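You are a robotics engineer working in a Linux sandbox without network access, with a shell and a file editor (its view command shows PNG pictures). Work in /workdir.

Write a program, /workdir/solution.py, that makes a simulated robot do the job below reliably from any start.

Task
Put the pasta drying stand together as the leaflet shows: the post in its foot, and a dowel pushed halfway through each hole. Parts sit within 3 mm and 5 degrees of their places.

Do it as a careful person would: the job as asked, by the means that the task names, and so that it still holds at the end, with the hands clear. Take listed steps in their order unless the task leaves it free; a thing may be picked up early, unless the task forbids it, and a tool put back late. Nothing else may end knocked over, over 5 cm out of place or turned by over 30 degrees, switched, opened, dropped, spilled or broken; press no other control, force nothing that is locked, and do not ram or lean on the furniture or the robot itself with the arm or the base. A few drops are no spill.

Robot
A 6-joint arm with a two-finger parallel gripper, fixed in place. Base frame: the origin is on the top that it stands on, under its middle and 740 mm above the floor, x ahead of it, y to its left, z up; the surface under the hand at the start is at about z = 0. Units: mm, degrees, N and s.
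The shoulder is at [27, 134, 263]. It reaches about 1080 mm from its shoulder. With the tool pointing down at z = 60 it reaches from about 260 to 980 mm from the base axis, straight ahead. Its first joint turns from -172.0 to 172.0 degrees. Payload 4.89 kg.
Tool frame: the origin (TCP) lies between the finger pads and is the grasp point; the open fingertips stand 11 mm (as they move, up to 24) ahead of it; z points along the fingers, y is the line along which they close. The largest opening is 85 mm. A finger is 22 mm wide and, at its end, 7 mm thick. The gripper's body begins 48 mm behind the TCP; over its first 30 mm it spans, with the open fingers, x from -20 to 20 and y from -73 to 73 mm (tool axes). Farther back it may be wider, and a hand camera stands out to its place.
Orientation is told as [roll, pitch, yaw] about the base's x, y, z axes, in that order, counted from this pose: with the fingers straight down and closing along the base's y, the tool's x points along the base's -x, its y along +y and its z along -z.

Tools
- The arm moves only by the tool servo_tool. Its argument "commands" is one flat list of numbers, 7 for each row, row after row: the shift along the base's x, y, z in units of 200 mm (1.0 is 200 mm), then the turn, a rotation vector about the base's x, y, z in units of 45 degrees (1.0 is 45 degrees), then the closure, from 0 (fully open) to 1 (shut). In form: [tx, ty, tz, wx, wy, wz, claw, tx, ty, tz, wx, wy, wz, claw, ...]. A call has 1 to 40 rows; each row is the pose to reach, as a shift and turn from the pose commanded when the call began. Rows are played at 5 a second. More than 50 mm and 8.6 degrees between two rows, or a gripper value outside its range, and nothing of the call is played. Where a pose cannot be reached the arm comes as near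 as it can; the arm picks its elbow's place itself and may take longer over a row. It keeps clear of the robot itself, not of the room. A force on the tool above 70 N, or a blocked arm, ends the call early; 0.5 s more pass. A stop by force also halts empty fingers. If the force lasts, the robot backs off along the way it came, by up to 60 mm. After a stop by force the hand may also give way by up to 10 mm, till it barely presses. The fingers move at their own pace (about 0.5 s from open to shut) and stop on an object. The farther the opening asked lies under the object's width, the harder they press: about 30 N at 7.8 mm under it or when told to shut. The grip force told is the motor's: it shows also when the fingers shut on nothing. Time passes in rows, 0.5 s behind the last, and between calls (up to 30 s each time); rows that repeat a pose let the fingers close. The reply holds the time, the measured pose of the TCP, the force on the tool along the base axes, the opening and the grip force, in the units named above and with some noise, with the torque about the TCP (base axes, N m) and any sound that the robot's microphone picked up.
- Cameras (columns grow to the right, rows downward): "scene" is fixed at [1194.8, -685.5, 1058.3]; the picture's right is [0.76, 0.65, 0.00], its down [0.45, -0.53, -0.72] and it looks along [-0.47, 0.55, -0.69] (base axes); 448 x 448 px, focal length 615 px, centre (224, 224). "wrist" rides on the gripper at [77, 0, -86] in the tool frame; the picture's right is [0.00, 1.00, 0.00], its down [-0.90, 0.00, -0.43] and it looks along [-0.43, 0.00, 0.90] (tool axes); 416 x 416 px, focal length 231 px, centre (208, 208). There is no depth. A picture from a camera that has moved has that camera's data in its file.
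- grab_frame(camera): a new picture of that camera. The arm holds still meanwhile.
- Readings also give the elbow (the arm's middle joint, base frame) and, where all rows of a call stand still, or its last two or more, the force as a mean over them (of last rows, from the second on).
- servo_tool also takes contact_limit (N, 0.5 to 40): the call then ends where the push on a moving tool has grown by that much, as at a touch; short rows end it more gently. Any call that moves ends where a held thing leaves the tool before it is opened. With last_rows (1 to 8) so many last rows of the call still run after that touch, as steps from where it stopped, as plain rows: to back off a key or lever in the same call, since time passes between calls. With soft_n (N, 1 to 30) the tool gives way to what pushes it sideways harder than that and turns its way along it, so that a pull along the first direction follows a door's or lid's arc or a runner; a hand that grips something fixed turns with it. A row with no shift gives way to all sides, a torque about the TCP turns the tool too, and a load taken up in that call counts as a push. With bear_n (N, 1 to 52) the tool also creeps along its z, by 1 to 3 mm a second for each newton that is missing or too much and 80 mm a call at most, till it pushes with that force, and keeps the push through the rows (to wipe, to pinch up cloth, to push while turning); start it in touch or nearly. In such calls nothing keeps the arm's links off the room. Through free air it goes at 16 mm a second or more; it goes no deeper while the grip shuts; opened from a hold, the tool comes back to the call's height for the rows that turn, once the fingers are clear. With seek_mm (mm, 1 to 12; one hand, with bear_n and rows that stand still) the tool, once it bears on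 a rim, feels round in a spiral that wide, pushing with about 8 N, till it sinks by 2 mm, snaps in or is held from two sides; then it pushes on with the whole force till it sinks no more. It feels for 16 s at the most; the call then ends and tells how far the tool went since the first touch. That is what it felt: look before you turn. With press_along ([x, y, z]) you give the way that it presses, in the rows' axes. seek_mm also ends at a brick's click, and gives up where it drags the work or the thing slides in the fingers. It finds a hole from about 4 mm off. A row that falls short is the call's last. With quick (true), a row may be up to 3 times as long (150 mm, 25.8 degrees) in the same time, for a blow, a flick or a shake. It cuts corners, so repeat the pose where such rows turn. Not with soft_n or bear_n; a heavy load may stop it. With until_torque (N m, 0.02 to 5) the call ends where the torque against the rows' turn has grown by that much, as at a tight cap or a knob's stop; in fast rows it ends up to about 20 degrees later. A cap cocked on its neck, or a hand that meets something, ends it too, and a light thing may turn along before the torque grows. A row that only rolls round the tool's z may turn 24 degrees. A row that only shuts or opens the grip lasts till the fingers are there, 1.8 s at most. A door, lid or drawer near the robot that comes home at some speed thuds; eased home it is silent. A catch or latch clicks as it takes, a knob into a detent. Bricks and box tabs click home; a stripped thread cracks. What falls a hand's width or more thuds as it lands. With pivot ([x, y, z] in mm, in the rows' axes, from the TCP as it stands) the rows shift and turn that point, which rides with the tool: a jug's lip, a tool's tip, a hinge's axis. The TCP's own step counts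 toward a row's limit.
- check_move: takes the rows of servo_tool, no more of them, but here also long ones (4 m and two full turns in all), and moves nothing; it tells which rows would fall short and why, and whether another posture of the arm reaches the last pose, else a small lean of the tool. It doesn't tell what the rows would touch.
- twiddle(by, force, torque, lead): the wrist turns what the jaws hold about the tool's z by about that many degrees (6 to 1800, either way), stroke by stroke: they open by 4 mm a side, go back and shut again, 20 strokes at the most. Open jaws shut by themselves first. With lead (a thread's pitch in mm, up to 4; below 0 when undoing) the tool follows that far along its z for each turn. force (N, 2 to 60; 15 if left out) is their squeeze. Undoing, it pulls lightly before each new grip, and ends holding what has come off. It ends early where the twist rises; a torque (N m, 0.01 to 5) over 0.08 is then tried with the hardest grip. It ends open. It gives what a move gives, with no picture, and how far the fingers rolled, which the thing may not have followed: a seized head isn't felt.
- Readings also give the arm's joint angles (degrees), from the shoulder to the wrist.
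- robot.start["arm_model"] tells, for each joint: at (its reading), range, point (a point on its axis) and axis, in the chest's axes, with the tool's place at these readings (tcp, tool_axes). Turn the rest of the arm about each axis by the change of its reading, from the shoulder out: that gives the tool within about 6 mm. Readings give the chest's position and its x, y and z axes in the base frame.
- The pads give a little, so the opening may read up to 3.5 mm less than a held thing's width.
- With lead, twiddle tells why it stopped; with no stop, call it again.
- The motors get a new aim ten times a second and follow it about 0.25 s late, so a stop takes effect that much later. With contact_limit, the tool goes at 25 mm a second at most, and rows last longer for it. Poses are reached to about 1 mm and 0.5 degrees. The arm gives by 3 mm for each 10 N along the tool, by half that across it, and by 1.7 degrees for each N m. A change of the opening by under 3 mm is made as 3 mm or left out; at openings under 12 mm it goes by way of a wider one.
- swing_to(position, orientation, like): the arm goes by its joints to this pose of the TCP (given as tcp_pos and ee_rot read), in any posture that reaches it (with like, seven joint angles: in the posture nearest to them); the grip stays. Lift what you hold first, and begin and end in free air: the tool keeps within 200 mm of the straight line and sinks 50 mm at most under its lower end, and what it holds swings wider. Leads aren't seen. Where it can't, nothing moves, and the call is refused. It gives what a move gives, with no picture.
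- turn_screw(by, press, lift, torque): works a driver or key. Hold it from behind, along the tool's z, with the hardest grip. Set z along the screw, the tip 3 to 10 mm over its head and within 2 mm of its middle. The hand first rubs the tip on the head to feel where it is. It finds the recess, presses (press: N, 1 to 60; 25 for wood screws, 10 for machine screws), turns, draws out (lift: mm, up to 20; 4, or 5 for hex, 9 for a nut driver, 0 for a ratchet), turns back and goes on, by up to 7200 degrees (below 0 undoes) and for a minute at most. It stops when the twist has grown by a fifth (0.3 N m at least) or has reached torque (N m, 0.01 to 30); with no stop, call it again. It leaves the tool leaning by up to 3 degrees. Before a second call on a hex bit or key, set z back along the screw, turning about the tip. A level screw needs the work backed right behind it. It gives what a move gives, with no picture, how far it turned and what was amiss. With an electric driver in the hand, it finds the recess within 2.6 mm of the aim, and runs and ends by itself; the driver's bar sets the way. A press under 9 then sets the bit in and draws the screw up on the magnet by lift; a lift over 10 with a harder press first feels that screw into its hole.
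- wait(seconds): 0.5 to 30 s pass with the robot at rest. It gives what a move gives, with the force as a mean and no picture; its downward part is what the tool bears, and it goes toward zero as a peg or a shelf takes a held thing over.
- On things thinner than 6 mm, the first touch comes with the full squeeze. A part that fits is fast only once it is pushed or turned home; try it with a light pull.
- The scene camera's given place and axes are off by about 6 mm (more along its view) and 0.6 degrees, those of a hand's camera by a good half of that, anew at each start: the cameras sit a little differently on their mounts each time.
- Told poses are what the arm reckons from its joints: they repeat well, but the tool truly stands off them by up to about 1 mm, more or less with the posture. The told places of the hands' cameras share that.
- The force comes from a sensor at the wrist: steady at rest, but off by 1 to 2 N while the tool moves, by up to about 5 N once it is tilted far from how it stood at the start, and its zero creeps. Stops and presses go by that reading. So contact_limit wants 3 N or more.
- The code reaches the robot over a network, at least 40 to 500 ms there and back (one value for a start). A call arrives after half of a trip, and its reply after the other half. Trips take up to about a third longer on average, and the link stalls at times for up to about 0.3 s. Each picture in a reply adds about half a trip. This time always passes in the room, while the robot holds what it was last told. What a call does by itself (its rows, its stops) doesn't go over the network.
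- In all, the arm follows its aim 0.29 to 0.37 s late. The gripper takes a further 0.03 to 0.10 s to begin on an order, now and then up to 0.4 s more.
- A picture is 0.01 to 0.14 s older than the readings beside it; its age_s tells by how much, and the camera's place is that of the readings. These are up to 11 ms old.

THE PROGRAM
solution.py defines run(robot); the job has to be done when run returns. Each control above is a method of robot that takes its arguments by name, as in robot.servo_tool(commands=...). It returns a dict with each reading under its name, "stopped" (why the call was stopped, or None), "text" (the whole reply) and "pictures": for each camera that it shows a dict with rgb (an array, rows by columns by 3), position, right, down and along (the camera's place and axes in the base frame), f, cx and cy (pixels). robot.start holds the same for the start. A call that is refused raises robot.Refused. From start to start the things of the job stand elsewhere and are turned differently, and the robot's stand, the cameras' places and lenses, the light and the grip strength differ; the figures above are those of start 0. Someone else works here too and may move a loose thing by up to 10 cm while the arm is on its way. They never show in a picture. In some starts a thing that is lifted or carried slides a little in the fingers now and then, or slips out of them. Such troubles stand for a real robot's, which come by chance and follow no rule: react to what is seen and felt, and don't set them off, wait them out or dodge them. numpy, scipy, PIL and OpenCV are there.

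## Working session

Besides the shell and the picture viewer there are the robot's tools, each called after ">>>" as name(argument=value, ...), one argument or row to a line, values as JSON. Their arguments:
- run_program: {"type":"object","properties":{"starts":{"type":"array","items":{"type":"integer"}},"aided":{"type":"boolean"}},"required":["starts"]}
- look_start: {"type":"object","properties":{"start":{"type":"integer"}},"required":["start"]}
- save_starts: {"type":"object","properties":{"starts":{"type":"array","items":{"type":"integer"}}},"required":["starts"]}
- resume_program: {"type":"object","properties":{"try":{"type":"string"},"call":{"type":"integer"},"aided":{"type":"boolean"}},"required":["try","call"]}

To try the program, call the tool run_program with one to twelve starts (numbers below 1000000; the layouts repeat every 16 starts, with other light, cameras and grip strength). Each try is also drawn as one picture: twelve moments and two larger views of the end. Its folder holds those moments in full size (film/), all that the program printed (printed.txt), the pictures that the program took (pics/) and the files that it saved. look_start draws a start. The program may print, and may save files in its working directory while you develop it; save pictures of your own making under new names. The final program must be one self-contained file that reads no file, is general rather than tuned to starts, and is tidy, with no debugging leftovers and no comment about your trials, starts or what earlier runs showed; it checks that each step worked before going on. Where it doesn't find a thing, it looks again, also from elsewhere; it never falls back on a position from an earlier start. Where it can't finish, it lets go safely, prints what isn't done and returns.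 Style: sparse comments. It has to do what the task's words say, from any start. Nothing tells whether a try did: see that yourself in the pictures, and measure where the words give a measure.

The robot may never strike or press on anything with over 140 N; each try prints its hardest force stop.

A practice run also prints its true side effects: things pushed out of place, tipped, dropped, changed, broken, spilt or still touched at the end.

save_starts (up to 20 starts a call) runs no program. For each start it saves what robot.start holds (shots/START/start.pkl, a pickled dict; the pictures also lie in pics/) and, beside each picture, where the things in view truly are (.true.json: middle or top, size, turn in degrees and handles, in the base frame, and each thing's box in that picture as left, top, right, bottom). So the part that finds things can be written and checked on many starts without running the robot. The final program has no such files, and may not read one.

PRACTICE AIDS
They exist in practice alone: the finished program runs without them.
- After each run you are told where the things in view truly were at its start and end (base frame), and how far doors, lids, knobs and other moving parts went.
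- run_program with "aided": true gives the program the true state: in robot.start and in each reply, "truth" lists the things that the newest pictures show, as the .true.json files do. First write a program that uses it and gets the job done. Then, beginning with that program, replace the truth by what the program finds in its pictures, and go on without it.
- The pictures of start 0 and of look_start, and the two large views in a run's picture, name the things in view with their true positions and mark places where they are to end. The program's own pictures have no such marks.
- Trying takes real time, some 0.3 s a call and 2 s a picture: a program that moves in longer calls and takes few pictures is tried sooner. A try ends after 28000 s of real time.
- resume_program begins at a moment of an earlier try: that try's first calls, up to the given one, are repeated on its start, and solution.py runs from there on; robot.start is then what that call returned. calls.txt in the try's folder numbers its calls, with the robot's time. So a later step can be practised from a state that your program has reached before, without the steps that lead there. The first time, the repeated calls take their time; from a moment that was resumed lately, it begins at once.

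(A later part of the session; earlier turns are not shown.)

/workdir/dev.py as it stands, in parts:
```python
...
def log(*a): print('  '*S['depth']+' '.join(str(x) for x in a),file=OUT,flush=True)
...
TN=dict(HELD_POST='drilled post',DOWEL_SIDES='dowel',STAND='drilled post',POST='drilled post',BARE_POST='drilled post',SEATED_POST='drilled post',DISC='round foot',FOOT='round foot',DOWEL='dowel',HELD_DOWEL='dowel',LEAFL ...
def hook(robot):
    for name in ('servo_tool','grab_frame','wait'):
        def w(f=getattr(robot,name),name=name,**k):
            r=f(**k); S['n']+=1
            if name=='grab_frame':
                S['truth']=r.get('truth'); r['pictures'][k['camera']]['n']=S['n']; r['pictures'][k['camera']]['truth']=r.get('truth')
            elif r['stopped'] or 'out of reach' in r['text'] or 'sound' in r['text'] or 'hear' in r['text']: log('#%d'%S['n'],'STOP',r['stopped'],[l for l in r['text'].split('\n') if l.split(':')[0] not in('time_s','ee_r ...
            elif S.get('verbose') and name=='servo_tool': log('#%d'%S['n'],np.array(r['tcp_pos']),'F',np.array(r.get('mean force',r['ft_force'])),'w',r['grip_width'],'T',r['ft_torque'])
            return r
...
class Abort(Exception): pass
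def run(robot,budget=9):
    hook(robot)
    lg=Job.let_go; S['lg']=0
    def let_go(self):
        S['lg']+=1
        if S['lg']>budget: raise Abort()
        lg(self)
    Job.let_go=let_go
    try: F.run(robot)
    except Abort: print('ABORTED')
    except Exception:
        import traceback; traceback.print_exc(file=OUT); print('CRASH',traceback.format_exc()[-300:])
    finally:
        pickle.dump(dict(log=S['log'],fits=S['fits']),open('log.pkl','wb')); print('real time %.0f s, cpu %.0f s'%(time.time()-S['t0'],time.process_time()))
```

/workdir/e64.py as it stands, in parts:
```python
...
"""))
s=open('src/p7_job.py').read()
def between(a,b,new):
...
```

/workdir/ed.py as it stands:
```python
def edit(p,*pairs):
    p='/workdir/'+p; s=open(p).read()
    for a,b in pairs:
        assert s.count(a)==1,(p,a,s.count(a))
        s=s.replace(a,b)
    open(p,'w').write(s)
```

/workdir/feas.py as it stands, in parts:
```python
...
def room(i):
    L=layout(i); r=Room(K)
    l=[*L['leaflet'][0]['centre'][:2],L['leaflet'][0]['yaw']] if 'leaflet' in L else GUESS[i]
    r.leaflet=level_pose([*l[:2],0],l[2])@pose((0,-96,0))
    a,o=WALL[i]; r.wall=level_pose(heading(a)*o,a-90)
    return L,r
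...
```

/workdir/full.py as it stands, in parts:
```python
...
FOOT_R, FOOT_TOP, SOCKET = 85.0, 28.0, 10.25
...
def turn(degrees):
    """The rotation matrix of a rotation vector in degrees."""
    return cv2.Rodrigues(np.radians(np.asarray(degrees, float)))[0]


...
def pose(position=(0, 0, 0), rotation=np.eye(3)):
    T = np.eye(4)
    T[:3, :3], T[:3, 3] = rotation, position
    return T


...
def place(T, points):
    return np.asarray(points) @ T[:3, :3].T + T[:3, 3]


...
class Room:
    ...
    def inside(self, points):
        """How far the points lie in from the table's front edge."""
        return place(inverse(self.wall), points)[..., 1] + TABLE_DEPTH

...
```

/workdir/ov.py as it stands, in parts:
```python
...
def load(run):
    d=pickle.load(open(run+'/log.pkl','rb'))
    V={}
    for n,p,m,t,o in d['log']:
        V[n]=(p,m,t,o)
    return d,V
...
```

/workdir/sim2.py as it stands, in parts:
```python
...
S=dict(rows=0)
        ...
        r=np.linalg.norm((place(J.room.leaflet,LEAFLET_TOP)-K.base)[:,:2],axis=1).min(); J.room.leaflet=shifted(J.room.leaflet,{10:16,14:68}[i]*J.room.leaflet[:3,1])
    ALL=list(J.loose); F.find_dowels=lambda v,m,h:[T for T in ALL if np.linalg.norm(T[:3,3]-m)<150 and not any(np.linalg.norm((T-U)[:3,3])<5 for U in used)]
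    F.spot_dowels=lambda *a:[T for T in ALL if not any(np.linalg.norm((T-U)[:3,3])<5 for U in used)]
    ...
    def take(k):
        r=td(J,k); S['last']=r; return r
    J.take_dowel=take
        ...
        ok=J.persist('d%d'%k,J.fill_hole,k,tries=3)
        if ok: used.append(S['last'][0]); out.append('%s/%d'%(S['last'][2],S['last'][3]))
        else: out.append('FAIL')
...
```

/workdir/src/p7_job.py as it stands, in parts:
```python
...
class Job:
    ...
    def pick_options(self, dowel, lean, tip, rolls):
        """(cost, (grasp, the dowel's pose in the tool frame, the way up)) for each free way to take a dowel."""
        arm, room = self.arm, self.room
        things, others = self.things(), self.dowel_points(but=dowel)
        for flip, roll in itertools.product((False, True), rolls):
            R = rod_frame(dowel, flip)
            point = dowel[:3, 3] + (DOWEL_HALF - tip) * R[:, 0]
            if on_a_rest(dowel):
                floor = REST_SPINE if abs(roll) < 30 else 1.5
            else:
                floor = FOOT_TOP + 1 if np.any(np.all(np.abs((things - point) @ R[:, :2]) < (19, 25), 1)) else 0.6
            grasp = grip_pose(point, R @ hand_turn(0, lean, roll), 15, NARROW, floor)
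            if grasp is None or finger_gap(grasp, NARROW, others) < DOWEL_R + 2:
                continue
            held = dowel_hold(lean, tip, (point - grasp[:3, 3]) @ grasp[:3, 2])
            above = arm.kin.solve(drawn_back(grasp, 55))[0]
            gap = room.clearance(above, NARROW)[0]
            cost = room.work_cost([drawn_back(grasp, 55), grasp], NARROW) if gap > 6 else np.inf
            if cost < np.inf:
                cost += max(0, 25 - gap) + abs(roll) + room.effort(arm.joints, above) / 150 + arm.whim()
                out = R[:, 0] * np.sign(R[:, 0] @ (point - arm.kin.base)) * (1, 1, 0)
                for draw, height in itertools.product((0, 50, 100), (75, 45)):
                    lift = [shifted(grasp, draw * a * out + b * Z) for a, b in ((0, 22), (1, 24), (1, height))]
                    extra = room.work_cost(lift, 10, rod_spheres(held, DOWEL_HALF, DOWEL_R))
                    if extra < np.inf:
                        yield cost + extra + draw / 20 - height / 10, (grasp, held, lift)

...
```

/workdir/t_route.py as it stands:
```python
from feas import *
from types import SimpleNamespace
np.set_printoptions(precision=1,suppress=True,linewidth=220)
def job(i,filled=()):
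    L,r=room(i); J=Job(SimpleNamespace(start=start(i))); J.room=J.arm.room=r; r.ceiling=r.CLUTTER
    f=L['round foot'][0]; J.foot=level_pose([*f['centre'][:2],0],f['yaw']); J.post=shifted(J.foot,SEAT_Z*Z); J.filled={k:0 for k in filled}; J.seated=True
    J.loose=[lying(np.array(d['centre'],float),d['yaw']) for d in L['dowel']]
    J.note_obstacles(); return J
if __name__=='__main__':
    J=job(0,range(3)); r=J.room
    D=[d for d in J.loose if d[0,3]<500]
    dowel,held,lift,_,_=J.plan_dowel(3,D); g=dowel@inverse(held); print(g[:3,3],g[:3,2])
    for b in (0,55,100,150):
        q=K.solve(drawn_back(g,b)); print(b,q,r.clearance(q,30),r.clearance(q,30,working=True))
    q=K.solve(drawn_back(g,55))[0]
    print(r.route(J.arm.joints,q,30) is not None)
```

```bash
cd /workdir && cat > e65.py <<'EOF'
from ed import edit
edit('src/p7_job.py',
("""                floor = FOOT_TOP + 1 if np.any(np.all(np.abs((things - point) @ R[:, :2]) < (19, 25), 1)) else 0.6
""","""                crowded = np.any(np.all(np.abs((things - point) @ R[:, :2]) < (19, 25), 1))
                floor = FOOT_TOP + 1 - 7 * min(arm.failures, 2) if crowded else 0.6
"""))
edit('dev.py',
("""            r=f(**k); S['n']+=1
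""","""            drop=name=='servo_tool' and S['drops'] and plan_drop(k)
            r=f(**k); S['n']+=1
            if drop: r['stopped']='test drop'
"""),
("def hook(robot):","""def plan_drop(k):
    J=S['job']; a=J.arm
    fr=[f.function for f in inspect.stack(0)[2:8]]
    if a.load is None or fr[1]!='travel': return False
    key=len(J.filled) if 'aim' in fr else 'post' if 'seat_post' in fr else None
    if key not in S['drops']: return False
    rows=np.reshape(k['commands'],(-1,7))
    T=[pose(a.goal[:3,3]+r[:3]*200,turn(r[3:6]*45)@a.goal[:3,:3]) for r in rows]
    ok=[i for i,t in enumerate(T) if J.room.inside(place(t,a.load[5,:3]))>70]
    if not ok or (len(rows)==40 and S['rng'].random()<0.3): return False
    i=S['rng'].choice(ok); S['drops'].remove(key); log('TEST DROP',key,place(T[i],a.load[5,:3]))
    extra=np.tile(rows[i],(9,1)); extra[:5,6]=0.72 if key!='post' else 0.4
    k['commands']=[float(v) for v in np.vstack([rows[:min(i+1,31)],extra]).ravel()] if i<31 else None
    if k['commands'] is None: k['commands']=[float(v) for v in rows.ravel()]; S['drops'].append(key); log('(not now)'); return False
    return True
def hook(robot):"""),
("""def run(robot,budget=9):
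    hook(robot)
""","""def run(robot,budget=9,drops=()):
    hook(robot); S['drops']=list(drops); S['rng']=np.random.default_rng()
    ji=Job.__init__
    def init(self,robot): ji(self,robot); S['job']=self
    Job.__init__=init
"""))
EOF
PYTHONPATH=. python e65.py && ./build.sh && cat > solution.py <<'EOF'
import sys; sys.path.insert(0,'/workdir')
import dev
def run(robot): dev.run(robot,18,['post',0,1,2,3,4,5])
EOF
sed -i 's/F.find_dowels=lambda v,m,h/F.find_dowels=lambda v,m,h/' sim2.py; sed -i "s/S\['last'\]=r; return r/S['last']=(J.arm.goal,*r); used.append(J.way_back[0][0]@r[0]); return r/; s/used.append(S\['last'\]\[0\]); //" sim2.py sim.py; sed -i 's/\[:3,3\])<5 for U in used/[:3,3])<9 for U in used/g' sim.py sim2.py; sed -i 's/^    J.clutter=.*/&/; s/J.note_obstacles(); return J/J.clutter=np.zeros((0,3)); J.note_obstacles(); return J/' t_route.py; (python sim2.py 0 4 5 6 > s2a.txt 2>&1 &) ; python sim2.py 9 11 13 14 15 > s2b.txt 2>&1; sleep 20; cat s2a.txt s2b.txt
```

```text
L 0 (180, -12)/130 (180, 24)/130 (180, 0)/90 (180, 0)/90 (180, 0)/130 (180, 0)/130 carry rows 264 edge<30 0.00 end 0 stand 0.00 fixed 0.00 z 178 12s
L 4 (180, 0)/35 (180, 0)/90 (180, 0)/35 (180, 0)/35 (180, 0)/130 (180, 0)/130 carry rows 297 edge<30 0.03 end 1 stand 0.03 fixed 0.00 z 205 8s
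L 5 (0, 0)/90 (180, 0)/130 (180, 0)/130 (0, 0)/90 (180, 0)/90 (180, 0)/90 carry rows 316 edge<30 0.13 end 3 stand 0.20 fixed 0.00 z 280 37s
L 9 (180, 0)/35 (0, 0)/130 (0, 0)/35 (0, 0)/35 (0, 0)/130 (0, 0)/130 carry rows 410 edge<30 0.10 end 2 stand 0.06 fixed 0.00 z 254 11s
L 11 (0, 0)/35 (0, 0)/35 (0, 0)/90 (0, 0)/130 (0, 0)/130 (0, -12)/130 carry rows 232 edge<30 0.09 end 0 stand 0.00 fixed 0.00 z 216 11s
L 13 (0, -12)/130 (180, 0)/130 (180, 0)/130 (180, 0)/130 (0, 0)/130 (180, 12)/130 carry rows 245 edge<30 0.36 end 0 stand 0.02 fixed 0.00 z 234 13s
L 14 (0, 0)/90 (180, 0)/90 (180, 0)/90 (180, 0)/130 (180, 0)/130 (180, -24)/130 carry rows 256 edge<30 0.18 end 0 stand 0.19 fixed 0.00 z 303 33s
L 15 (0, 0)/90 (0, 0)/90 (0, 0)/90 (180, -12)/130 (0, 0)/130 (180, 0)/130 carry rows 228 edge<30 0.11 end 0 stand 0.08 fixed 0.00 z 240 18s
```

```bash
cd /workdir && cat solution.py && cat dev.py && cat build.sh && wc -l full.py src/*.py
```

```text
import sys; sys.path.insert(0,'/workdir')
import dev
def run(robot): dev.run(robot,18,['post',0,1,2,3,4,5])
import sys,time,pickle,functools,inspect; sys.path.insert(0,'/workdir')
import full as F
from full import *
import dbg
np.set_printoptions(precision=1,suppress=True,linewidth=220)
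OUT=open('out.txt','w'); S=dict(n=0,depth=0,truth=None,t0=time.time(),log=[],fits=[])
def log(*a): print('  '*S['depth']+' '.join(str(x) for x in a),file=OUT,flush=True)
NAMES={id(getattr(F,n)):n for n in 'HELD_POST DOWEL_SIDES POST BARE_POST SEATED_POST DISC FOOT DOWEL HELD_DOWEL'.split()}
TN=dict(HELD_POST='drilled post',DOWEL_SIDES='dowel',STAND='drilled post',POST='drilled post',BARE_POST='drilled post',SEATED_POST='drilled post',DISC='round foot',FOOT='round foot',DOWEL='dowel',HELD_DOWEL='dowel',LEAFLET='leaflet')
def plan_drop(k):
    J=S['job']; a=J.arm
    fr=[f.function for f in inspect.stack(0)[2:8]]
    if a.load is None or fr[1]!='travel': return False
    key=len(J.filled) if 'aim' in fr else 'post' if 'seat_post' in fr else None
    if key not in S['drops']: return False
    rows=np.reshape(k['commands'],(-1,7))
    T=[pose(a.goal[:3,3]+r[:3]*200,turn(r[3:6]*45)@a.goal[:3,:3]) for r in rows]
    ok=[i for i,t in enumerate(T) if J.room.inside(place(t,a.load[5,:3]))>70]
    if not ok or (len(rows)==40 and S['rng'].random()<0.3): return False
    i=S['rng'].choice(ok); S['drops'].remove(key); log('TEST DROP',key,place(T[i],a.load[5,:3]))
    extra=np.tile(rows[i],(9,1)); extra[:5,6]=0.72 if key!='post' else 0.4
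    k['commands']=[float(v) for v in np.vstack([rows[:min(i+1,31)],extra]).ravel()] if i<31 else None
    if k['commands'] is None: k['commands']=[float(v) for v in rows.ravel()]; S['drops'].append(key); log('(not now)'); return False
    return True
def hook(robot):
    for name in ('servo_tool','grab_frame','wait'):
        def w(f=getattr(robot,name),name=name,**k):
            drop=name=='servo_tool' and S['drops'] and plan_drop(k)
            r=f(**k); S['n']+=1
            if drop: r['stopped']='test drop'
            if name=='grab_frame':
                S['truth']=r.get('truth'); r['pictures'][k['camera']]['n']=S['n']; r['pictures'][k['camera']]['truth']=r.get('truth')
            elif r['stopped'] or 'out of reach' in r['text'] or 'sound' in r['text'] or 'hear' in r['text']: log('#%d'%S['n'],'STOP',r['stopped'],[l for l in r['text'].split('\n') if l.split(':')[0] not in('time_s','ee_rot','ft_torque','grasp_force','elbow','chest position','chest axes',"joints allow a turn about the tool's z of")])
            elif S.get('verbose') and name=='servo_tool': log('#%d'%S['n'],np.array(r['tcp_pos']),'F',np.array(r.get('mean force',r['ft_force'])),'w',r['grip_width'],'T',r['ft_torque'])
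            return r
        setattr(robot,name,w)
    vi=View.__init__
    def init(self,picture,mount,tool=None,opening=None):
        vi(self,picture,mount,tool,opening); self.n=picture.get('n',0); self.truth=picture.get('truth'); S['log'].append((self.n,picture,mount,tool,opening))
    View.__init__=init
    f0=F.fit
    def fit(model,views,T,frame,spread,reaches=(5,3,2)):
        R,s=f0(model,views,T,frame,spread,reaches); n=NAMES.get(id(model),'LEAFLET' if model.contrast is F.paler else 'STAND')
        st=[f.function for f in inspect.stack(0)[1:4]]
        S['fits'].append((n,[v.n for v in views],T,frame,spread,reaches,R,s,st))
        if not any(x.startswith('find_') for x in st): log('fit',n,[v.n for v in views],'share %.2f'%s,'moved',(inverse(frame)@R@inverse(T)@frame)[:3,3],turn_between(T,R)@frame[:3,:3],cmp(n,R,views[-1].truth))
        return R,s
    F.fit=fit
    def cmp(n,R,truth):
        c=[t for t in truth or [] if t['name']==TN[n]]
        if not c or R is None: return ''
        p=place(R,{'LEAFLET':(0,96,133),'DISC':(0,0,14),'FOOT':(0,0,14)}.get(n,(0,0,0)))
        t=min(c,key=lambda t:np.linalg.norm(p-t['centre']))
        return 'ERR %s yaw %.1f/%.1f true %s tilt %.1f true %s'%(p-t['centre'],azimuth(R[:3,0]),azimuth(R[:3,2]),t['yaw'],np.degrees(np.arccos(np.clip(R[2,2],-1,1))),t['tilt'])
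    for fn,n in (('find_post','POST'),('find_leaflet','LEAFLET'),('find_dowels','DOWEL')):
        def w(views,*a,f=getattr(F,fn),fn=fn,n=n):
            r=f(views,*a); vs=views if isinstance(views,list) else [views]
            tr=[t for v in vs for t in v.truth or []]
            log(fn,[v.n for v in vs],'none' if r is None else ' | '.join(str(x[:3,3])+cmp(n,x,tr)[:24] for x in (r if isinstance(r,list) else [r]))); return r
        setattr(F,fn,w)
    for name,f in list(vars(Job).items()):
        if inspect.isfunction(f) and name not in('__init__','note_obstacles','hole_frame','aim_pose','locate_foot','fit_disc','seat_for','tilt','pick_options','hardest_first','stand_shapes','post_grasps','plan_insertion','persist','do','look_down','plan_nudge','things','dowel_points','can_pick','hide_stand','plan_direct'):
            def w(self,*a,f=f,name=name,**k):
                log('>',name,[x for x in a if isinstance(x,(int,float,tuple))],'#%d'%S['n'],'%.0fs'%(time.time()-S['t0'])); S['depth']+=1
                v=S.get('verbose'); S['verbose']=v or name in('push','lower_post','take','make_room','grip_in_place','centre_dowel')
                try:
                    r=f(self,*a,**k)
                    if name=='plan_dowel' and r: log('=',(r[0]@r[1])[:3,3],r[3:] if r[4] else ('MOVE',(r[3]@r[1])[:3,3]),'slope %.1f'%np.degrees((r[0]@r[1])[2,2]),'draw',(r[2][1]-r[2][0])[:3,3])
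                    if name=='plan_post': log('=',place(inverse(self.post),r[0][:3,3]),'z',r[0][:3,2]@self.post[:3,:3],r[0][:3,2],'aside',r[1] is not None)
                    if name in('measure_dowel','push','lower_post','calibrate'): log('=',r if name in('push','lower_post') else {k:round(float(x),1) for k,x in self.filled.items()})
                    return r
                except Trouble as e: log('!!',e); raise
                finally: S['depth']-=1; S['verbose']=v
            setattr(Job,name,w)
class Abort(Exception): pass
def run(robot,budget=9,drops=()):
    hook(robot); S['drops']=list(drops); S['rng']=np.random.default_rng()
    ji=Job.__init__
    def init(self,robot): ji(self,robot); S['job']=self
    Job.__init__=init
    lg=Job.let_go; S['lg']=0
    def let_go(self):
        S['lg']+=1
        if S['lg']>budget: raise Abort()
        lg(self)
    Job.let_go=let_go
    try: F.run(robot)
    except Abort: print('ABORTED')
    except Exception:
        import traceback; traceback.print_exc(file=OUT); print('CRASH',traceback.format_exc()[-300:])
    finally:
        pickle.dump(dict(log=S['log'],fits=S['fits']),open('log.pkl','wb')); print('real time %.0f s, cpu %.0f s'%(time.time()-S['t0'],time.process_time()))
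#!/bin/sh
cd /workdir; cat src/p*.py > full.py
  1912 full.py
   101 src/p0_head.py
    58 src/p1_kin.py
   161 src/p2_room.py
   147 src/p3_view.py
   156 src/p4_find.py
   267 src/p5_fit.py
   151 src/p6_arm.py
   871 src/p7_job.py
  3824 total
```

```bash
cd /workdir && cat src/p0_head.py src/p6*.py
```

```text
"""Assembles the pasta drying stand: the post into its foot, then a dowel halfway through each hole."""
import copy
import itertools

import cv2
import numpy as np
from scipy.ndimage import map_coordinates
from scipy.optimize import least_squares
from scipy.spatial import cKDTree
from scipy.spatial.transform import Rotation

# The parts, in mm. The post's frame: origin at its middle, z to the knob, x along the lowest hole.
FOOT_R, FOOT_TOP, SOCKET = 85.0, 28.0, 10.25
POST_R, POST_HALF, SHOULDER, KNOB, TENON = 17.0, 142.5, -119.5, 132.0, 10.0
SEAT_Z = FOOT_TOP - SHOULDER
HOLES = [(-19.6 + 24.0 * k, 30.0 * k) for k in range(6)]
DOWEL_R, DOWEL_HALF, REST_Z, REST_SPINE = 5.0, 130.0, 21.0, 6.5
LEAFLET_TOP = np.array([(-210.0, 156, 265), (210, 156, 265)])
TABLE_DEPTH = 680.0
# The holders are less warm in colour than the table by at least this much.
GREY = -0.42

# The robot's stand.
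PLATE = np.array([(-145.0, -210, 66), (160, 130, 102)])
MAST = np.array([(-105.0, -155, 100), (-105, -155, 1200)])

# The hand, in the tool frame.
DOWN = np.diag([-1.0, 1.0, -1.0])
FULL_OPENING, NARROW = 85.0, 24.0
X, Y, Z = np.eye(3)


class Trouble(Exception):
    """A step that did not work."""


def unit(v):
    return v / np.linalg.norm(v, axis=-1, keepdims=True)


def heading(degrees):
    a = np.radians(degrees)
    return np.stack([np.cos(a), np.sin(a), 0 * a], -1)


def azimuth(v):
    return np.degrees(np.arctan2(v[1], v[0]))


def wrap(angle, period=360.0):
    return (angle + period / 2) % period - period / 2


def turn(degrees):
    """The rotation matrix of a rotation vector in degrees."""
    return cv2.Rodrigues(np.radians(np.asarray(degrees, float)))[0]


def turn_between(a, b):
    return np.degrees(Rotation.from_matrix(b[:3, :3] @ a[:3, :3].T).as_rotvec())


def pose(position=(0, 0, 0), rotation=np.eye(3)):
    T = np.eye(4)
    T[:3, :3], T[:3, 3] = rotation, position
    return T


def shifted(T, shift):
    return pose(T[:3, 3] + shift, T[:3, :3])


def turned(T, degrees, about):
    R = turn(degrees)
    return pose(about + R @ (T[:3, 3] - about), R @ T[:3, :3])


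def swung(T, middle, axis):
    """Pose T moved to this middle, with its z axis turned the short way onto this one."""
    return pose(middle, turn(np.degrees(np.cross(T[:3, 2], unit(axis)))) @ T[:3, :3])


def place(T, points):
    return np.asarray(points) @ T[:3, :3].T + T[:3, 3]


def inverse(T):
    return np.linalg.inv(T)


def level_pose(position, yaw):
    return pose(position, turn(yaw * Z))


def line(start, end, step=35.0, angle=7.0):
    """Poses along the straight way from start (left out) to end."""
    shift, spin = end[:3, 3] - start[:3, 3], turn_between(start, end)
    n = max(1, int(np.ceil(max(np.linalg.norm(shift) / step, np.linalg.norm(spin) / angle))))
    return [pose(start[:3, 3] + shift * i / n, turn(spin * i / n) @ start[:3, :3]) for i in range(1, n + 1)]


def hand_turn(yaw, lean, roll=0.0):
    """The tool pointing down, with the camera looking towards yaw, the fingers leaning that way, rolled about it."""
    return turn(yaw * Z) @ turn(roll * X) @ turn(-lean * Y) @ DOWN


def grip_pose(point, R, ahead, opening, floor=1.5):
    """The tool with the point between its pads, drawn back if need be to keep the fingertips above the floor."""
    tips = box_corners((-11, 11), (-opening / 2 - 7, opening / 2 + 7), (fingertip(opening) - ahead,))
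    ahead += max(0, floor - point[2] - np.min(tips @ R[2])) / max(-R[2, 2], 0.1)
    return pose(point - ahead * R[:, 2], R) if ahead < fingertip(opening) - 1.2 else None


def finger_gap(grasp, opening, points):
    """How near the fingers and their links come to the points."""
    local, half = place(inverse(grasp), np.vstack([points, -1000 * Z])), opening / 2
    return min(box_distance(local, (-11, -half - 8, -60), (11, half + 8, 22)).min(),
               box_distance(local, (-15, -half - 30, -90), (15, half + 30, -22)).min())


def drawn_back(T, distance):
    return shifted(T, -distance * T[:3, 2])


def lifted(T):
    return drawn_back(shifted(T, 40 * Z), 35)


def cheapest(options, works=lambda option: True):
    """Of (cost, option) pairs, the option of the lowest finite cost that works, or None."""
    ranked = sorted((pair for pair in options if pair[0] < np.inf), key=lambda pair: pair[0])
    return next((option for _, option in ranked[:6] if works(option)), None)


class Arm:
    """Moves the tool and takes pictures."""

    def __init__(self, robot):
        self.robot, self.reply = robot, robot.start
        self.kin = Kinematics(robot.start)
        self.room = Room(self.kin)
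        self.goal = self.tool
        self.opening = FULL_OPENING
        self.load = None
        self.failures = 0
        self.mount = inverse(self.tool) @ camera_pose(robot.start["pictures"]["wrist"])

    @property
    def tool(self):
        return tool_pose(self.reply)

    @property
    def joints(self):
        return np.delete(self.reply["joint angles"], 2)

    @property
    def width(self):
        return self.reply["grip_width"]

    def play(self, poses, learn=0.5, **options):
        """Runs through the poses; False if the arm was stopped. learn: how much of a miss to make up for later."""
        poses = list(poses)
        while poses:
            spins = [turn_between(self.goal, T) for T in poses[:40]]
            count = next((i for i, spin in enumerate(spins) if np.linalg.norm(spin) > 150), len(spins))
            rows = [np.r_[(T[:3, 3] - self.goal[:3, 3]) / 200, spin / 45, 1 - self.opening / FULL_OPENING]
                    for T, spin in zip(poses[:count], spins)]
            self.reply = self.robot.servo_tool(commands=[float(v) for v in np.concatenate(rows)], **options)
            self.goal, poses = poses[count - 1], poses[count:]
            miss, twist = self.tool[:3, 3] - self.goal[:3, 3], turn_between(self.goal, self.tool)
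            if self.reply["stopped"] or np.linalg.norm(miss) > 8 or np.linalg.norm(twist) > 4:
                self.goal = self.tool
                return False
            if not poses:
                self.goal = pose(self.goal[:3, 3] + learn * miss, turn(learn * twist) @ self.goal[:3, :3])
        return True

    def slide(self, *corners, step=25.0, **options):
        """Straight moves through the corners."""
        poses = [T for a, b in zip((self.goal,) + corners, corners) for T in line(a, b, step)]
        return self.play(poses + poses[-1:] * 2, **options)

    def bear(self, poses, force, **options):
        """Runs through the poses while pressing downward."""
        self.play(poses, bear_n=force, press_along=[0, 0, -1], **options)
        self.goal = self.tool

    def can_travel(self, T, opening, load=None, start=None):
        start = self.joints if start is None else self.kin.solve(start)[0]
        return self.room.route(start, self.kin.solve(T)[0], opening, load) is not None

    def travel(self, T):
        """A planned move through free air."""
        for _ in range(3):
            way = self.room.route(self.joints, self.kin.solve(T)[0], self.width, self.load)
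            if way is not None:
                break
        else:
            raise Trouble("no free way for the arm")
        step, angle = (42, 7.5) if self.load is None else (28, 5.5)
        fine = np.vstack([np.linspace(a, b, 4, endpoint=False) for a, b in zip(way, way[1:])])
        poses, last, before = [], self.goal, self.goal
        for ahead in list(self.kin.forward(fine)[0]) + [T]:
            if (np.linalg.norm(ahead[:3, 3] - last[:3, 3]) > step
                    or np.linalg.norm(turn_between(last, ahead)) > angle) and before is not last:
                poses += line(last, before, 45, 8)
                last = before
            before = ahead
        if not self.play(poses + line(last, T, 15, 3) + [T]):
            raise Trouble("the arm was stopped on its way (%s)" % self.reply["stopped"])

    def set_opening(self, opening):
        self.opening = min(opening, FULL_OPENING)
        self.play([self.goal] * 3, learn=0)

    def force(self):
        return np.array(self.reply.get("mean force", self.reply["ft_force"]))

    def rest_force(self):
        self.play([self.goal] * 5, learn=0)
        return self.force()

    def look(self):
        return View(self.robot.grab_frame(camera="wrist")["pictures"]["wrist"], self.mount, self.tool, self.width)

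    def overview(self):
        picture = self.robot.grab_frame(camera="scene")["pictures"]["scene"]
        return View(picture, camera_pose(picture))

    def look_at(self, target, distances, yaws=np.arange(0, 360, 15), leans=(-10, 5, -25), spot=(0, -0.38)):
        """Takes a picture from the handiest free place, with the target at that spot in it or else beside the load.
        Earlier distances and leans are preferred."""
        sides = spot[:1] if self.load is None else (-0.4, 0.4)
        rays = [self.mount[:3, :3] @ unit(np.array([side, spot[1], 1])) for side in sides]
        options, costs = [], []
        for (i, distance), (j, lean), roll, yaw, ray in itertools.product(
                enumerate(distances), enumerate(leans), (0, 15, -15), yaws, rays):
            R = hand_turn(yaw, lean, roll)
            options.append(pose(target - R @ (self.mount[:3, 3] + distance * ray), R))
            costs.append(400 * (i + j + (roll != 0)))
        q = self.kin.solve(options)
        gaps = self.room.clearance(q, self.width, self.load)
        costs = np.where(gaps > 22, costs + self.room.effort(self.joints, q) + 15 * np.maximum(50 - gaps, 0), np.inf)
        for best in np.argsort(costs + self.whim(len(costs)) * 40)[:4]:
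            if costs[best] < np.inf and self.room.route(self.joints, q[best], self.width, self.load) is not None:
                self.travel(options[best])
                return self.look()
        raise Trouble("no free place to look from")

    def whim(self, count=None):
        """Random extra costs, so that a step which failed is not done the same way again."""
        return self.room.random.uniform(0, 12 * self.failures, count)
```

```bash
cd /workdir && sed -n 1,450p src/p7_job.py
```

```text
def rod_frame(T, flip):
    """A frame with x along a rod, or against it, and z as nearly upward as can be."""
    x = T[:3, 2] * (-1 if flip else 1)
    y = unit(np.cross(Z if abs(x[2]) < 0.9 else X, x))
    return np.column_stack([x, y, np.cross(x, y)])


def dowel_in(hole, depth, pitch=0.0, roll=0.0, yaw=0.0):
    """A dowel on the x axis of a hole's frame, its tip this far past the post's axis and dipping by pitch."""
    line_frame = hole @ pose(rotation=turn(yaw * Z) @ turn(pitch * Y) @ turn(roll * X))
    return line_frame @ lying((depth - DOWEL_HALF) * X, 0)


def droop(offset):
    """How far a dowel that sits off the middle of its hole tips over, in degrees."""
    return 1.5 * np.sign(offset) * (abs(offset) > POST_R)


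def seated_dowel(k, offset):
    """The pose in the post's frame of a dowel that lies in hole k."""
    return dowel_in(shifted(hole_pose(k), -0.3 * Z), DOWEL_HALF + offset, droop(offset))


def dowel_hold(lean, tip, ahead=15.0):
    """A dowel's pose in the tool frame, with its tip this far from the fingers."""
    R = hand_turn(0, lean)
    return inverse(pose(-ahead * R[:, 2], R)) @ lying((tip - DOWEL_HALF) * X, 0)


def on_a_rest(dowel):
    return np.abs(rod_ends(dowel, DOWEL_HALF)[:, 2] - REST_Z).max() < 3


def force_limit(height):
    """A level push at this height that neither slides nor tips the stand."""
    return min(1.5, 290 / height)


class Job:
    # Ways to hold a dowel: the tool's lean, the length ahead of the fingers, how near they can come to the post's axis.
    GRIPS = ((25, 178, 48), (20, 145, 55), (12, 105, 70))
    EASY_ROLLS, STEEP_ROLLS = (0, 8, -8, 16, -16), (24, -24, 32, -32, 40, -40)
    SHOULDER_SWEEP = 232.0
    NEARLY_CENTRED, CENTRED = 15.0, 1.3
    # A dowel whose tip is this far past the post's axis stays in its hole by itself.
    SAFE_DEPTH = 25.0
    # The height of the post's pivot in the socket, and its play there in degrees.
    PIVOT_Z, PLAY = 15.0, 2.0

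    def __init__(self, robot):
        self.arm = Arm(robot)
        self.room = self.arm.room
        self.foot = self.post = self.clutter = self.way_back = None
        self.seated = self.spilled = False
        self.loose = []
        self.filled = {}
        self.give = np.zeros(len(HOLES))

    def persist(self, name, step, *args, tries=5):
        for self.arm.failures in range(tries):
            try:
                step(*args)
                self.arm.failures = 0
                return True
            except Trouble as trouble:
                print("%s: %s" % (name, trouble))
                self.let_go()
        self.arm.failures = 0
        return False

    def note_obstacles(self, filled=None):
        upright = self.post is not None and self.post[2, 2] > 0.9
        self.room.rods = [(*rod_ends(self.post, POST_HALF - 15), POST_R)] if upright else []
        self.room.rods += [(*rod_ends(self.post @ seated_dowel(*entry), DOWEL_HALF), DOWEL_R)
                           for entry in (self.filled if filled is None else filled).items()]

    def note_spill(self):
        """After a part has got away or been put back, the loose ones are sought anew and no longer taken to lie level."""
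        self.spilled = True
        if self.seated:
            self.loose = []

    def things(self):
        """Points on the table that the holders and the foot cover."""
        disc = np.multiply.outer(np.arange(FOOT_R, 0, -8), heading(np.arange(0, 360, 3.0))).reshape(-1, 3)
        return np.vstack([self.clutter, self.foot[:3, 3] + disc]) * (1, 1, 0)

    def dowel_points(self, but=None):
        """Points along the loose dowels."""
        ends = [rod_ends(T, DOWEL_HALF) for T in self.loose if but is None or not same_dowel(T, but)]
        return np.reshape([np.linspace(a, b, 60) for a, b in ends], (-1, 3))

    # Finding things

    def rise(self, middle):
        arm = self.arm
        up = max(0.0, 380 - arm.goal[2, 3]) * Z
        for inward in (0, 0.3, 0.6):
            T = shifted(arm.goal, up + inward * up[2] * unit((middle - arm.goal[:3, 3]) * (1, 1, 0)))
            if self.room.clearance(arm.kin.solve(T), arm.width)[0] > 12:
                break
        arm.slide(T, step=40)

    def look_down(self, q1, radius, yaw):
        """A picture from high up, with the first joint as near to q1 as is free."""
        arm = self.arm
        for q1 in np.linspace(max(q1, -103), max(arm.joints[0], -103), 12):
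            position = arm.kin.base * (1, 1, 0) + radius * heading(q1) + arm.kin.side_wrist * heading(q1 + 90) + 480 * Z
            T = pose(position, hand_turn(q1 + yaw, -10))
            if self.room.clearance(arm.kin.solve(T), arm.width)[0] > 50:
                arm.travel(T)
                break
        view = arm.look()
        view.set_mount(arm.mount, 14)
        return view

    def look_round(self, middle):
        arm = self.arm
        way = (middle - arm.kin.base)[:2]
        q1 = azimuth(way) - np.degrees(np.arcsin(min(1, arm.kin.side_wrist / np.linalg.norm(way))))
        arm.set_opening(FULL_OPENING)
        return [self.look_down(q1 + arm.room.random.uniform(-5, 5) * arm.failures, radius, yaw + arm.whim() / 3)
                for radius, yaw in ((520, 135), (720, 45), (720, -45), (520, -135))]

    def find_layout(self):
        """Finds the foot, the post, the leaflet and the wall. Returns the views that show them."""
        arm, room = self.arm, self.room
        scene = arm.overview()
        middle = scene.point_at(scene.centre, 0)
        score, foot = spot_foot([scene], middle, 700)[0]
        middle = foot if score > 0.5 else middle
        self.rise(middle)
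        views = [self.look_down(arm.joints[0], radius, yaw) for radius, yaw in ((470, 95), (560, 150))]
        if room.leaflet is None:
            room.leaflet = find_leaflet(views, arm.kin.base)
        views += self.look_round(middle)
        score, middle = spot_foot(views, middle, 600)[0]
        if score < 0.6:
            raise Trouble("the foot was not found")
        mount, self.foot, _ = fit_mount(views, arm.mount, middle)
        for view in views:
            view.set_mount(mount, 14)
        leaflet, self.post = find_leaflet(views, middle), find_post(views, middle, 800)
        if leaflet is None or self.post is None:
            raise Trouble("the leaflet or the post was not found")
        room.leaflet, room.wall, room.ceiling = leaflet, spot_wall(views, middle, leaflet), room.CLUTTER
        self.note_obstacles()
        return views

    def survey(self):
        """Finds the parts and what stands in the way, and learns how the hand's camera sits."""
        for _ in range(3):
            views = self.find_layout()
            if not self.make_room():
                break
        self.calibrate()
        for view in views:
            view.set_mount(self.arm.mount, 4)
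        middle = self.foot[:3, 3]
        self.loose, self.clutter = spot_dowels(views, middle, 800), spot_grey(views, middle, 520)

    def make_room(self):
        """Eases the leaflet back if its corner stands in the way of the arm's shoulder; False if it does not."""
        arm, room = self.arm, self.room
        radii = np.linalg.norm((place(room.leaflet, LEAFLET_TOP) - arm.kin.base)[:, :2], axis=1)
        if radii.min() > self.SHOULDER_SWEEP - 5:
            return False
        back, options = room.leaflet[:3, 1], []
        for along, lean, yaw, roll in itertools.product((150, 125, 100, 70), (15, 25), (0, 25, -25), np.arange(-45, 46, 9)):
            R = hand_turn(azimuth(back) + yaw, lean, roll)
            point = place(room.leaflet, (along * (-1, 1)[np.argmin(radii)], 65, 110))
            touch = pose(point - fingertip(0) * R[:, 2], R)
            way = [shifted(touch, 40 * Z - 40 * back), shifted(touch, -35 * back)]
            swing = abs(np.nan_to_num(arm.kin.solve(touch)[0, 0]) - arm.joints[0])
            options.append((room.work_cost(way, 0) + (150 - along + abs(yaw)) / 5 + abs(roll) / 9 + swing, way + [touch]))
        way = cheapest(options, lambda way: arm.can_travel(way[0], 0))
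        if way is None:
            raise Trouble("the leaflet is in the way of the arm")
        arm.set_opening(0)
        arm.travel(way[0])
        arm.slide(way[1])
        arm.slide(shifted(way[2], min(55, self.SHOULDER_SWEEP - radii.min() - 4) * back), step=5, contact_limit=15)
        arm.slide(way[0])
        arm.set_opening(FULL_OPENING)
        return True

    def calibrate(self):
        arm = self.arm
        middle, views = self.foot[:3, 3] * (1, 1, 0), []
        out = azimuth(middle - arm.kin.base)
        for yaw, lean, distance, spot in ((-110, -10, 330, (0, 0.25)), (-80, 0, 300, (0.5, -0.3)), (-50, 15, 230, (0, -0.4)),
                                          (-10, -30, 300, (-0.5, -0.3)), (30, -10, 200, (0, -0.4)), (60, -20, 300, (0.5, -0.4)),
                                          (100, 12, 300, (-0.5, -0.3)), (130, -25, 320, (0, 0.25))):
            try:
                views.append(arm.look_at(middle + FOOT_TOP * Z, distance + np.array([0, 60, 130]),
                                         out + yaw + np.array([-15, 0, 15]), (lean, -10), spot))
            except Trouble:
                continue
        if len(views) < 5:
            raise Trouble("too few views of the foot")
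        mount, foot, share = fit_mount(views, arm.mount, spot_foot(views, middle, 250)[0][1])
        if share < 0.85:
            raise Trouble("the views of the foot disagree")
        arm.mount, self.foot = mount, foot

    def fit_disc(self, views, middle, reaches):
        """Fits the foot's rim where the rest of the stand leaves it in sight."""
        foot = pose(middle, self.foot[:3, :3])
        if self.seated:
            post = pose(np.append(middle[:2], SEAT_Z), self.post[:3, :3])
            views = [view.without([place(post, shape) for shape in self.stand_shapes()], 1) for view in views]
        return fit_resting(DISC, views, foot, reaches)

    def locate_foot(self, view):
        """Follows the foot in a view; True if it has moved."""
        middle = self.foot[:3, 3]
        foot, share = self.fit_disc([view], middle, (5, 3, 2))
        if share < 0.7:
            guesses = [middle] + [at for _, at in spot_foot([view], middle, 280)]
            guesses += spot_upright([view], middle, 200) if self.seated else []
            fits = [self.fit_disc([view], self.fit_disc([view], at, (12, 8, 5))[0][:3, 3], (4, 2)) for at in guesses]
            foot, share = max(fits + [(foot, share)], key=lambda pair: pair[1])
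            if share < 0.55:
                raise Trouble("the foot was not found")
        moved = np.linalg.norm((foot - self.foot)[:2, 3])
        if not self.seated:
            foot = fit_resting(FOOT, [view], spot_socket([view], foot[:3, 3]) if moved > 5 else foot, (3, 2, 2), roll=4)[0]
        if moved > 2 or abs(wrap(turn_between(self.foot, foot)[2], 90)) > 2.5:
            self.foot = foot
        return moved > 5

    # Taking and letting go

    def take(self, grasp, lift, width):
        arm = self.arm
        arm.slide(drawn_back(grasp, 35))
        if not arm.slide(grasp, step=5, contact_limit=6):
            raise Trouble("the fingers met something")
        opening = arm.opening
        arm.set_opening(0)
        if abs(arm.width - width + 1) > 3:
            raise Trouble("the fingers closed on nothing, or on something else")
        self.way_back = ([grasp] + lift, opening)
        if not arm.slide(*lift, step=12):
            raise Trouble("it did not come up")

    def release(self, opening, distance=60):
        arm = self.arm
        arm.set_opening(opening)
        arm.load = self.way_back = None
        ways = [drawn_back(arm.goal, distance), shifted(arm.goal, distance * Z), drawn_back(arm.goal, distance / 3)]
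        free = [T for T in ways if self.room.work_cost([arm.goal, T], opening) < np.inf]
        arm.slide((free + ways[-1:])[0], step=15)

    def let_go(self):
        """Lays down what is held where it came from, and gets the fingers clear."""
        arm = self.arm
        if self.way_back is not None:
            self.note_spill()
        if self.way_back is not None and arm.width > 5:
            way, opening = self.way_back
            try:
                arm.travel(way[-1])
            except Trouble:
                way = [shifted(arm.goal, -arm.goal[2, 3] * Z)]
            arm.slide(*way[::-1], step=5, contact_limit=4)
            self.release(opening)
        elif arm.opening < FULL_OPENING:
            self.release(max(arm.opening, arm.width + 14))

    def handy_place(self, rod, grasp, radius, things, grips):
        """A tool pose that lays the grasped rod on free table, or None.
        There it must be easy to take by one of the grips: (way along it, the tool's yaw and lean, cost)."""
        room, options, held = self.room, [], inverse(grasp) @ rod
        level, opening = swung(rod, radius * Z, rod[:3, 2] * (1, 1, 0)), 2 * radius + 12
        steps, near = np.arange(-360, 361, 30), cKDTree(things[:, :2])
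        for x, y, yaw in itertools.product(steps, steps, range(0, 360, 20)):
            T = level_pose(self.foot[:3, 3] + (x, y, 0), yaw) @ level
            axis = np.linspace(*rod_ends(T, POST_HALF), 15)
            gap = near.query(axis[:, :2], distance_upper_bound=70)[0].min()
            if (gap > radius + 21 and room.inside(axis).min() > 5 * radius + 15
                    and room.fixed_distances(np.vstack([axis, axis + 30 * Z])).min() > 38):
                tools = [T @ inverse(held)] + [grip_pose(place(T, along * Z), rod_frame(T, False) @ hand_turn(*angles), 8, opening, 0)
                                               for along, *angles, _ in grips]
                costs = [room.work_cost([drawn_back(tool, 80), tool, lifted(tool)], opening) for tool in tools]
                cost = costs[0] + min(np.add(costs[1:], [grip[-1] for grip in grips]))
                cost += max(0, 60 - gap) + np.hypot(x, y) / 50 + abs(wrap(yaw)) / 30
                options.append((cost + self.arm.whim(), tools[0]))
        return cheapest(options, lambda T: self.arm.can_travel(lifted(T), 2 * radius, rod_spheres(held, POST_HALF, radius)))

    def lay_down(self, T, opening):
        """Lowers what is held to tool pose T, or till it touches."""
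        arm = self.arm
        arm.travel(lifted(T))
        arm.slide(T, step=5, contact_limit=4)
        self.release(opening)

    def look_across(self, rod):
        """An oblique picture of a lying rod, which shows how high its ends are."""
        yaws = azimuth(rod[:3, 2]) + np.add.outer([90, 270], [0, -20, 20, -40, 40]).ravel()
        return self.arm.look_at(rod[:3, 3], (330, 400, 480), yaws, (25, 15, -30))

    def grip_in_place(self, options, opening):
        """Shuts the fingers at the end of the cheapest way, which begins with two poses. Returns that way."""
        arm = self.arm
        way = cheapest(options, lambda way: arm.can_travel(way[0], opening))
        if way is None:
            raise Trouble("no way to reach it")
        arm.set_opening(opening)
        arm.travel(way[0])
        if not arm.slide(way[1], step=5, contact_limit=3):
            raise Trouble("the fingers met something")
        arm.set_opening(0)
        return way

    # The post

    def locate_post(self):
        for _ in range(3):
            if self.post is not None:
                self.note_obstacles()
                middle = self.post[:3, 3]
                self.arm.set_opening(FULL_OPENING)
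                if self.post[2, 2] > 0.9:
                    view = self.arm.look_at(middle + 20 * Z, (290, 350, 430), leans=(25, 15, 35, 0))
                else:
                    view = self.arm.look_at(middle, (270, 330, 420), leans=(-10, -25, 5))
                self.post = find_post([view], middle, 300)
                if self.post is not None and self.post[2, 2] < 0.9 and self.spilled:
                    self.post = fit_fallen(POST, [view, self.look_across(self.post)], self.post, POST_HALF, POST_R)[0]
                if self.post is not None:
                    self.note_obstacles()
                    return view
            self.post = find_post(self.look_round(self.foot[:3, 3]), self.foot[:3, 3], 800)
        raise Trouble("the post was not found")

    def seat_for(self, held):
        """The cheapest tool pose that has the held post in the socket, and its cost."""
        options = []
        for yaw in (0, 90, 180, 270):
            T = level_pose(np.append(self.foot[:2, 3], SEAT_Z), azimuth(self.foot[:3, 0]) + yaw) @ inverse(held)
            way = [shifted(T, 75 * Z), T, drawn_back(T, 60)]
            effort = self.room.effort(self.arm.joints, np.nan_to_num(self.arm.kin.solve(T)[0]))
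            options.append((self.room.work_cost(way, 50) + effort / 200, T))
        return min(options, key=lambda pair: pair[0])

    def post_grasps(self, things):
        """(cost, grasp) for each way to get the fingers round the post, cheapest first. Best is a lean to the knob."""
        post, options = self.post, []
        standing = post[2, 2] > 0.9
        things = things[rod_distance(things, *(rod_ends(post, POST_HALF) * (1, 1, 0) + [0 * Z, Z])) > POST_R + 2]
        things = things[np.linalg.norm((things - post[:3, 3])[:, :2], axis=1) < 220]
        things = np.vstack([things + z * Z for z in (8, 18, 28)])
        for along, slant, yaw, roll in itertools.product((40, 20, 0, 60, -25, 85, -55, -90), (45, 35, 25, 12, -5, -22, -40),
                                                         (0, 180), np.arange(0, 360, 20) if standing else np.arange(-21, 22, 7)):
            lean = slant if yaw else -slant
            grasp = grip_pose(place(post, along * Z), rod_frame(post, False) @ hand_turn(yaw, lean, roll), 8, 46)
            if grasp is not None and lean < 30:
                cost = abs(along - 20) / 8 + max(0, abs(along) - 50) / 3 + (45 - abs(slant)) / 2 + yaw / 30
                cost += 6 * max(0, 6 - finger_gap(grasp, 46, things)) + (0 if standing else abs(roll) / 2)
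                options.append((cost + self.arm.whim(), grasp))
        return sorted(options, key=lambda pair: pair[0])

    def plan_post(self, view):
        """A grasp of the post, and None if it suits the foot, or else a tool pose that lays the post down elsewhere."""
        things = np.vstack([self.things(), spot_grey([view], self.post[:3, 3], 220), self.dowel_points()]) * (1, 1, 0)
        self.room.rods, direct, free = [], (60, None), []
        for cost, grasp in self.post_grasps(things):
            if cost < direct[0]:
                cost += self.room.work_cost([drawn_back(grasp, 80), grasp, lifted(grasp)], 46)
                free.append((cost, grasp))
            if cost < direct[0]:
                direct = min(direct, (cost + self.seat_for(inverse(grasp) @ self.post)[0], grasp), key=lambda pair: pair[0])
        grasp, aside = direct[1], None
        if grasp is None and self.post[2, 2] < 0.9:
            grasp = cheapest(free, lambda grasp: self.arm.can_travel(drawn_back(grasp, 80), 46))
            if grasp is not None:
                aside = self.handy_place(self.post, grasp, POST_R, things, ((30, 0, -35, 0), (30, 0, -12, 8)))
        self.note_obstacles()
        if direct[1] is None and aside is None:
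            raise Trouble("no way to take the post")
        return grasp, aside

    def take_post(self):
        """Returns the post's pose in the tool frame."""
        arm = self.arm
        for _ in range(3):
            view = self.locate_post()
            grasp, aside = self.plan_post(view)
            arm.set_opening(46 if self.post[2, 2] < 0.9 else 60)
            arm.travel(drawn_back(grasp, 80))
            near = arm.look()
            post, share = fit_resting(POST, [near], self.post, (6, 3, 2), roll=3)
            if share < 0.45 or np.linalg.norm((post - self.post)[:3, 3]) > 8:
                raise Trouble("the post is not where it was")
            post = fit(POST, [view, near], post, post, (1, 1, 1, 0.3, 0.3, 3), (3, 2))[0]
            grasp = swung(self.post, post[:3, 3], post[:3, 2]) @ inverse(self.post) @ grasp
            self.post, self.room.rods, held = post, [], inverse(grasp) @ post
            self.take(grasp, [lifted(grasp)], 2 * POST_R)
            arm.load = rod_spheres(held, POST_HALF, POST_R)
            if aside is None:
                return held
            self.lay_down(aside, 46)
            self.post = aside @ held
        raise Trouble("the post lies awkwardly")

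    def look_at_held_post(self, view, held):
        """The hold as the picture shows it. A slide along the post hardly shows there."""
        T = view.tool @ held
        frame = pose(view.tool[:3, 3], T[:3, :3])
        guesses = [turned(T, tilt * view.tool[:3, 1], frame[:3, 3]) for tilt in (0, 4, -4, 8, -8)]
        seen, share = fit_any(HELD_POST, [view], guesses, frame, (0.3, 0.5, 1, 0.5, 2, 4), (14, 7, 4, 2), 0.6)
        if share < 0.4:
            raise Trouble("the post has shifted in the fingers")
        view.hide([place(seen, shape) for shape in POST.solids], 3)
        return inverse(view.tool) @ seen

    def wriggle(self, seat):
        """Twists the post to and fro on the socket, ever wider, until it sinks."""
        arm = self.arm

        def twist(*angles):
            arm.bear([turned(arm.goal, angle * Z, self.foot[:3, 3]) for angle in angles], 7)
            return arm.tool[2, 3]

        top = twist(0, 0, 0)
        for swing in (2, -4, 6, -8, 10, -12, 6):
            if twist(*np.linspace(0, swing, abs(swing) + 1), swing) < max(top - 3, seat[2, 3] + 3):
                twist(*np.sign(swing) * np.array([0, -0.5, -1, -1, -1.5, -2, -2, -1.5, -1, -1, -1, -1]))
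                return

    def lower_post(self, seat):
        """Lowers the tenon into the socket, feeling for it if need be; True if the post's shoulder rests on the foot."""
        arm = self.arm
        arm.slide(shifted(seat, 45 * Z))
        if arm.slide(shifted(seat, -15 * Z), step=2.5, contact_limit=4):
            return False
        touch = arm.tool[2, 3]
        for feel in ("twist", "seek", "twist", None):
            if arm.tool[2, 3] < seat[2, 3] + 10 or arm.tool[2, 3] < touch - 18:
                return True
            if feel == "twist":
                self.wriggle(seat)
            elif feel == "seek":
                arm.bear([arm.goal] * 5, 9, seek_mm=6)
        return False

    def seat_post(self):
```

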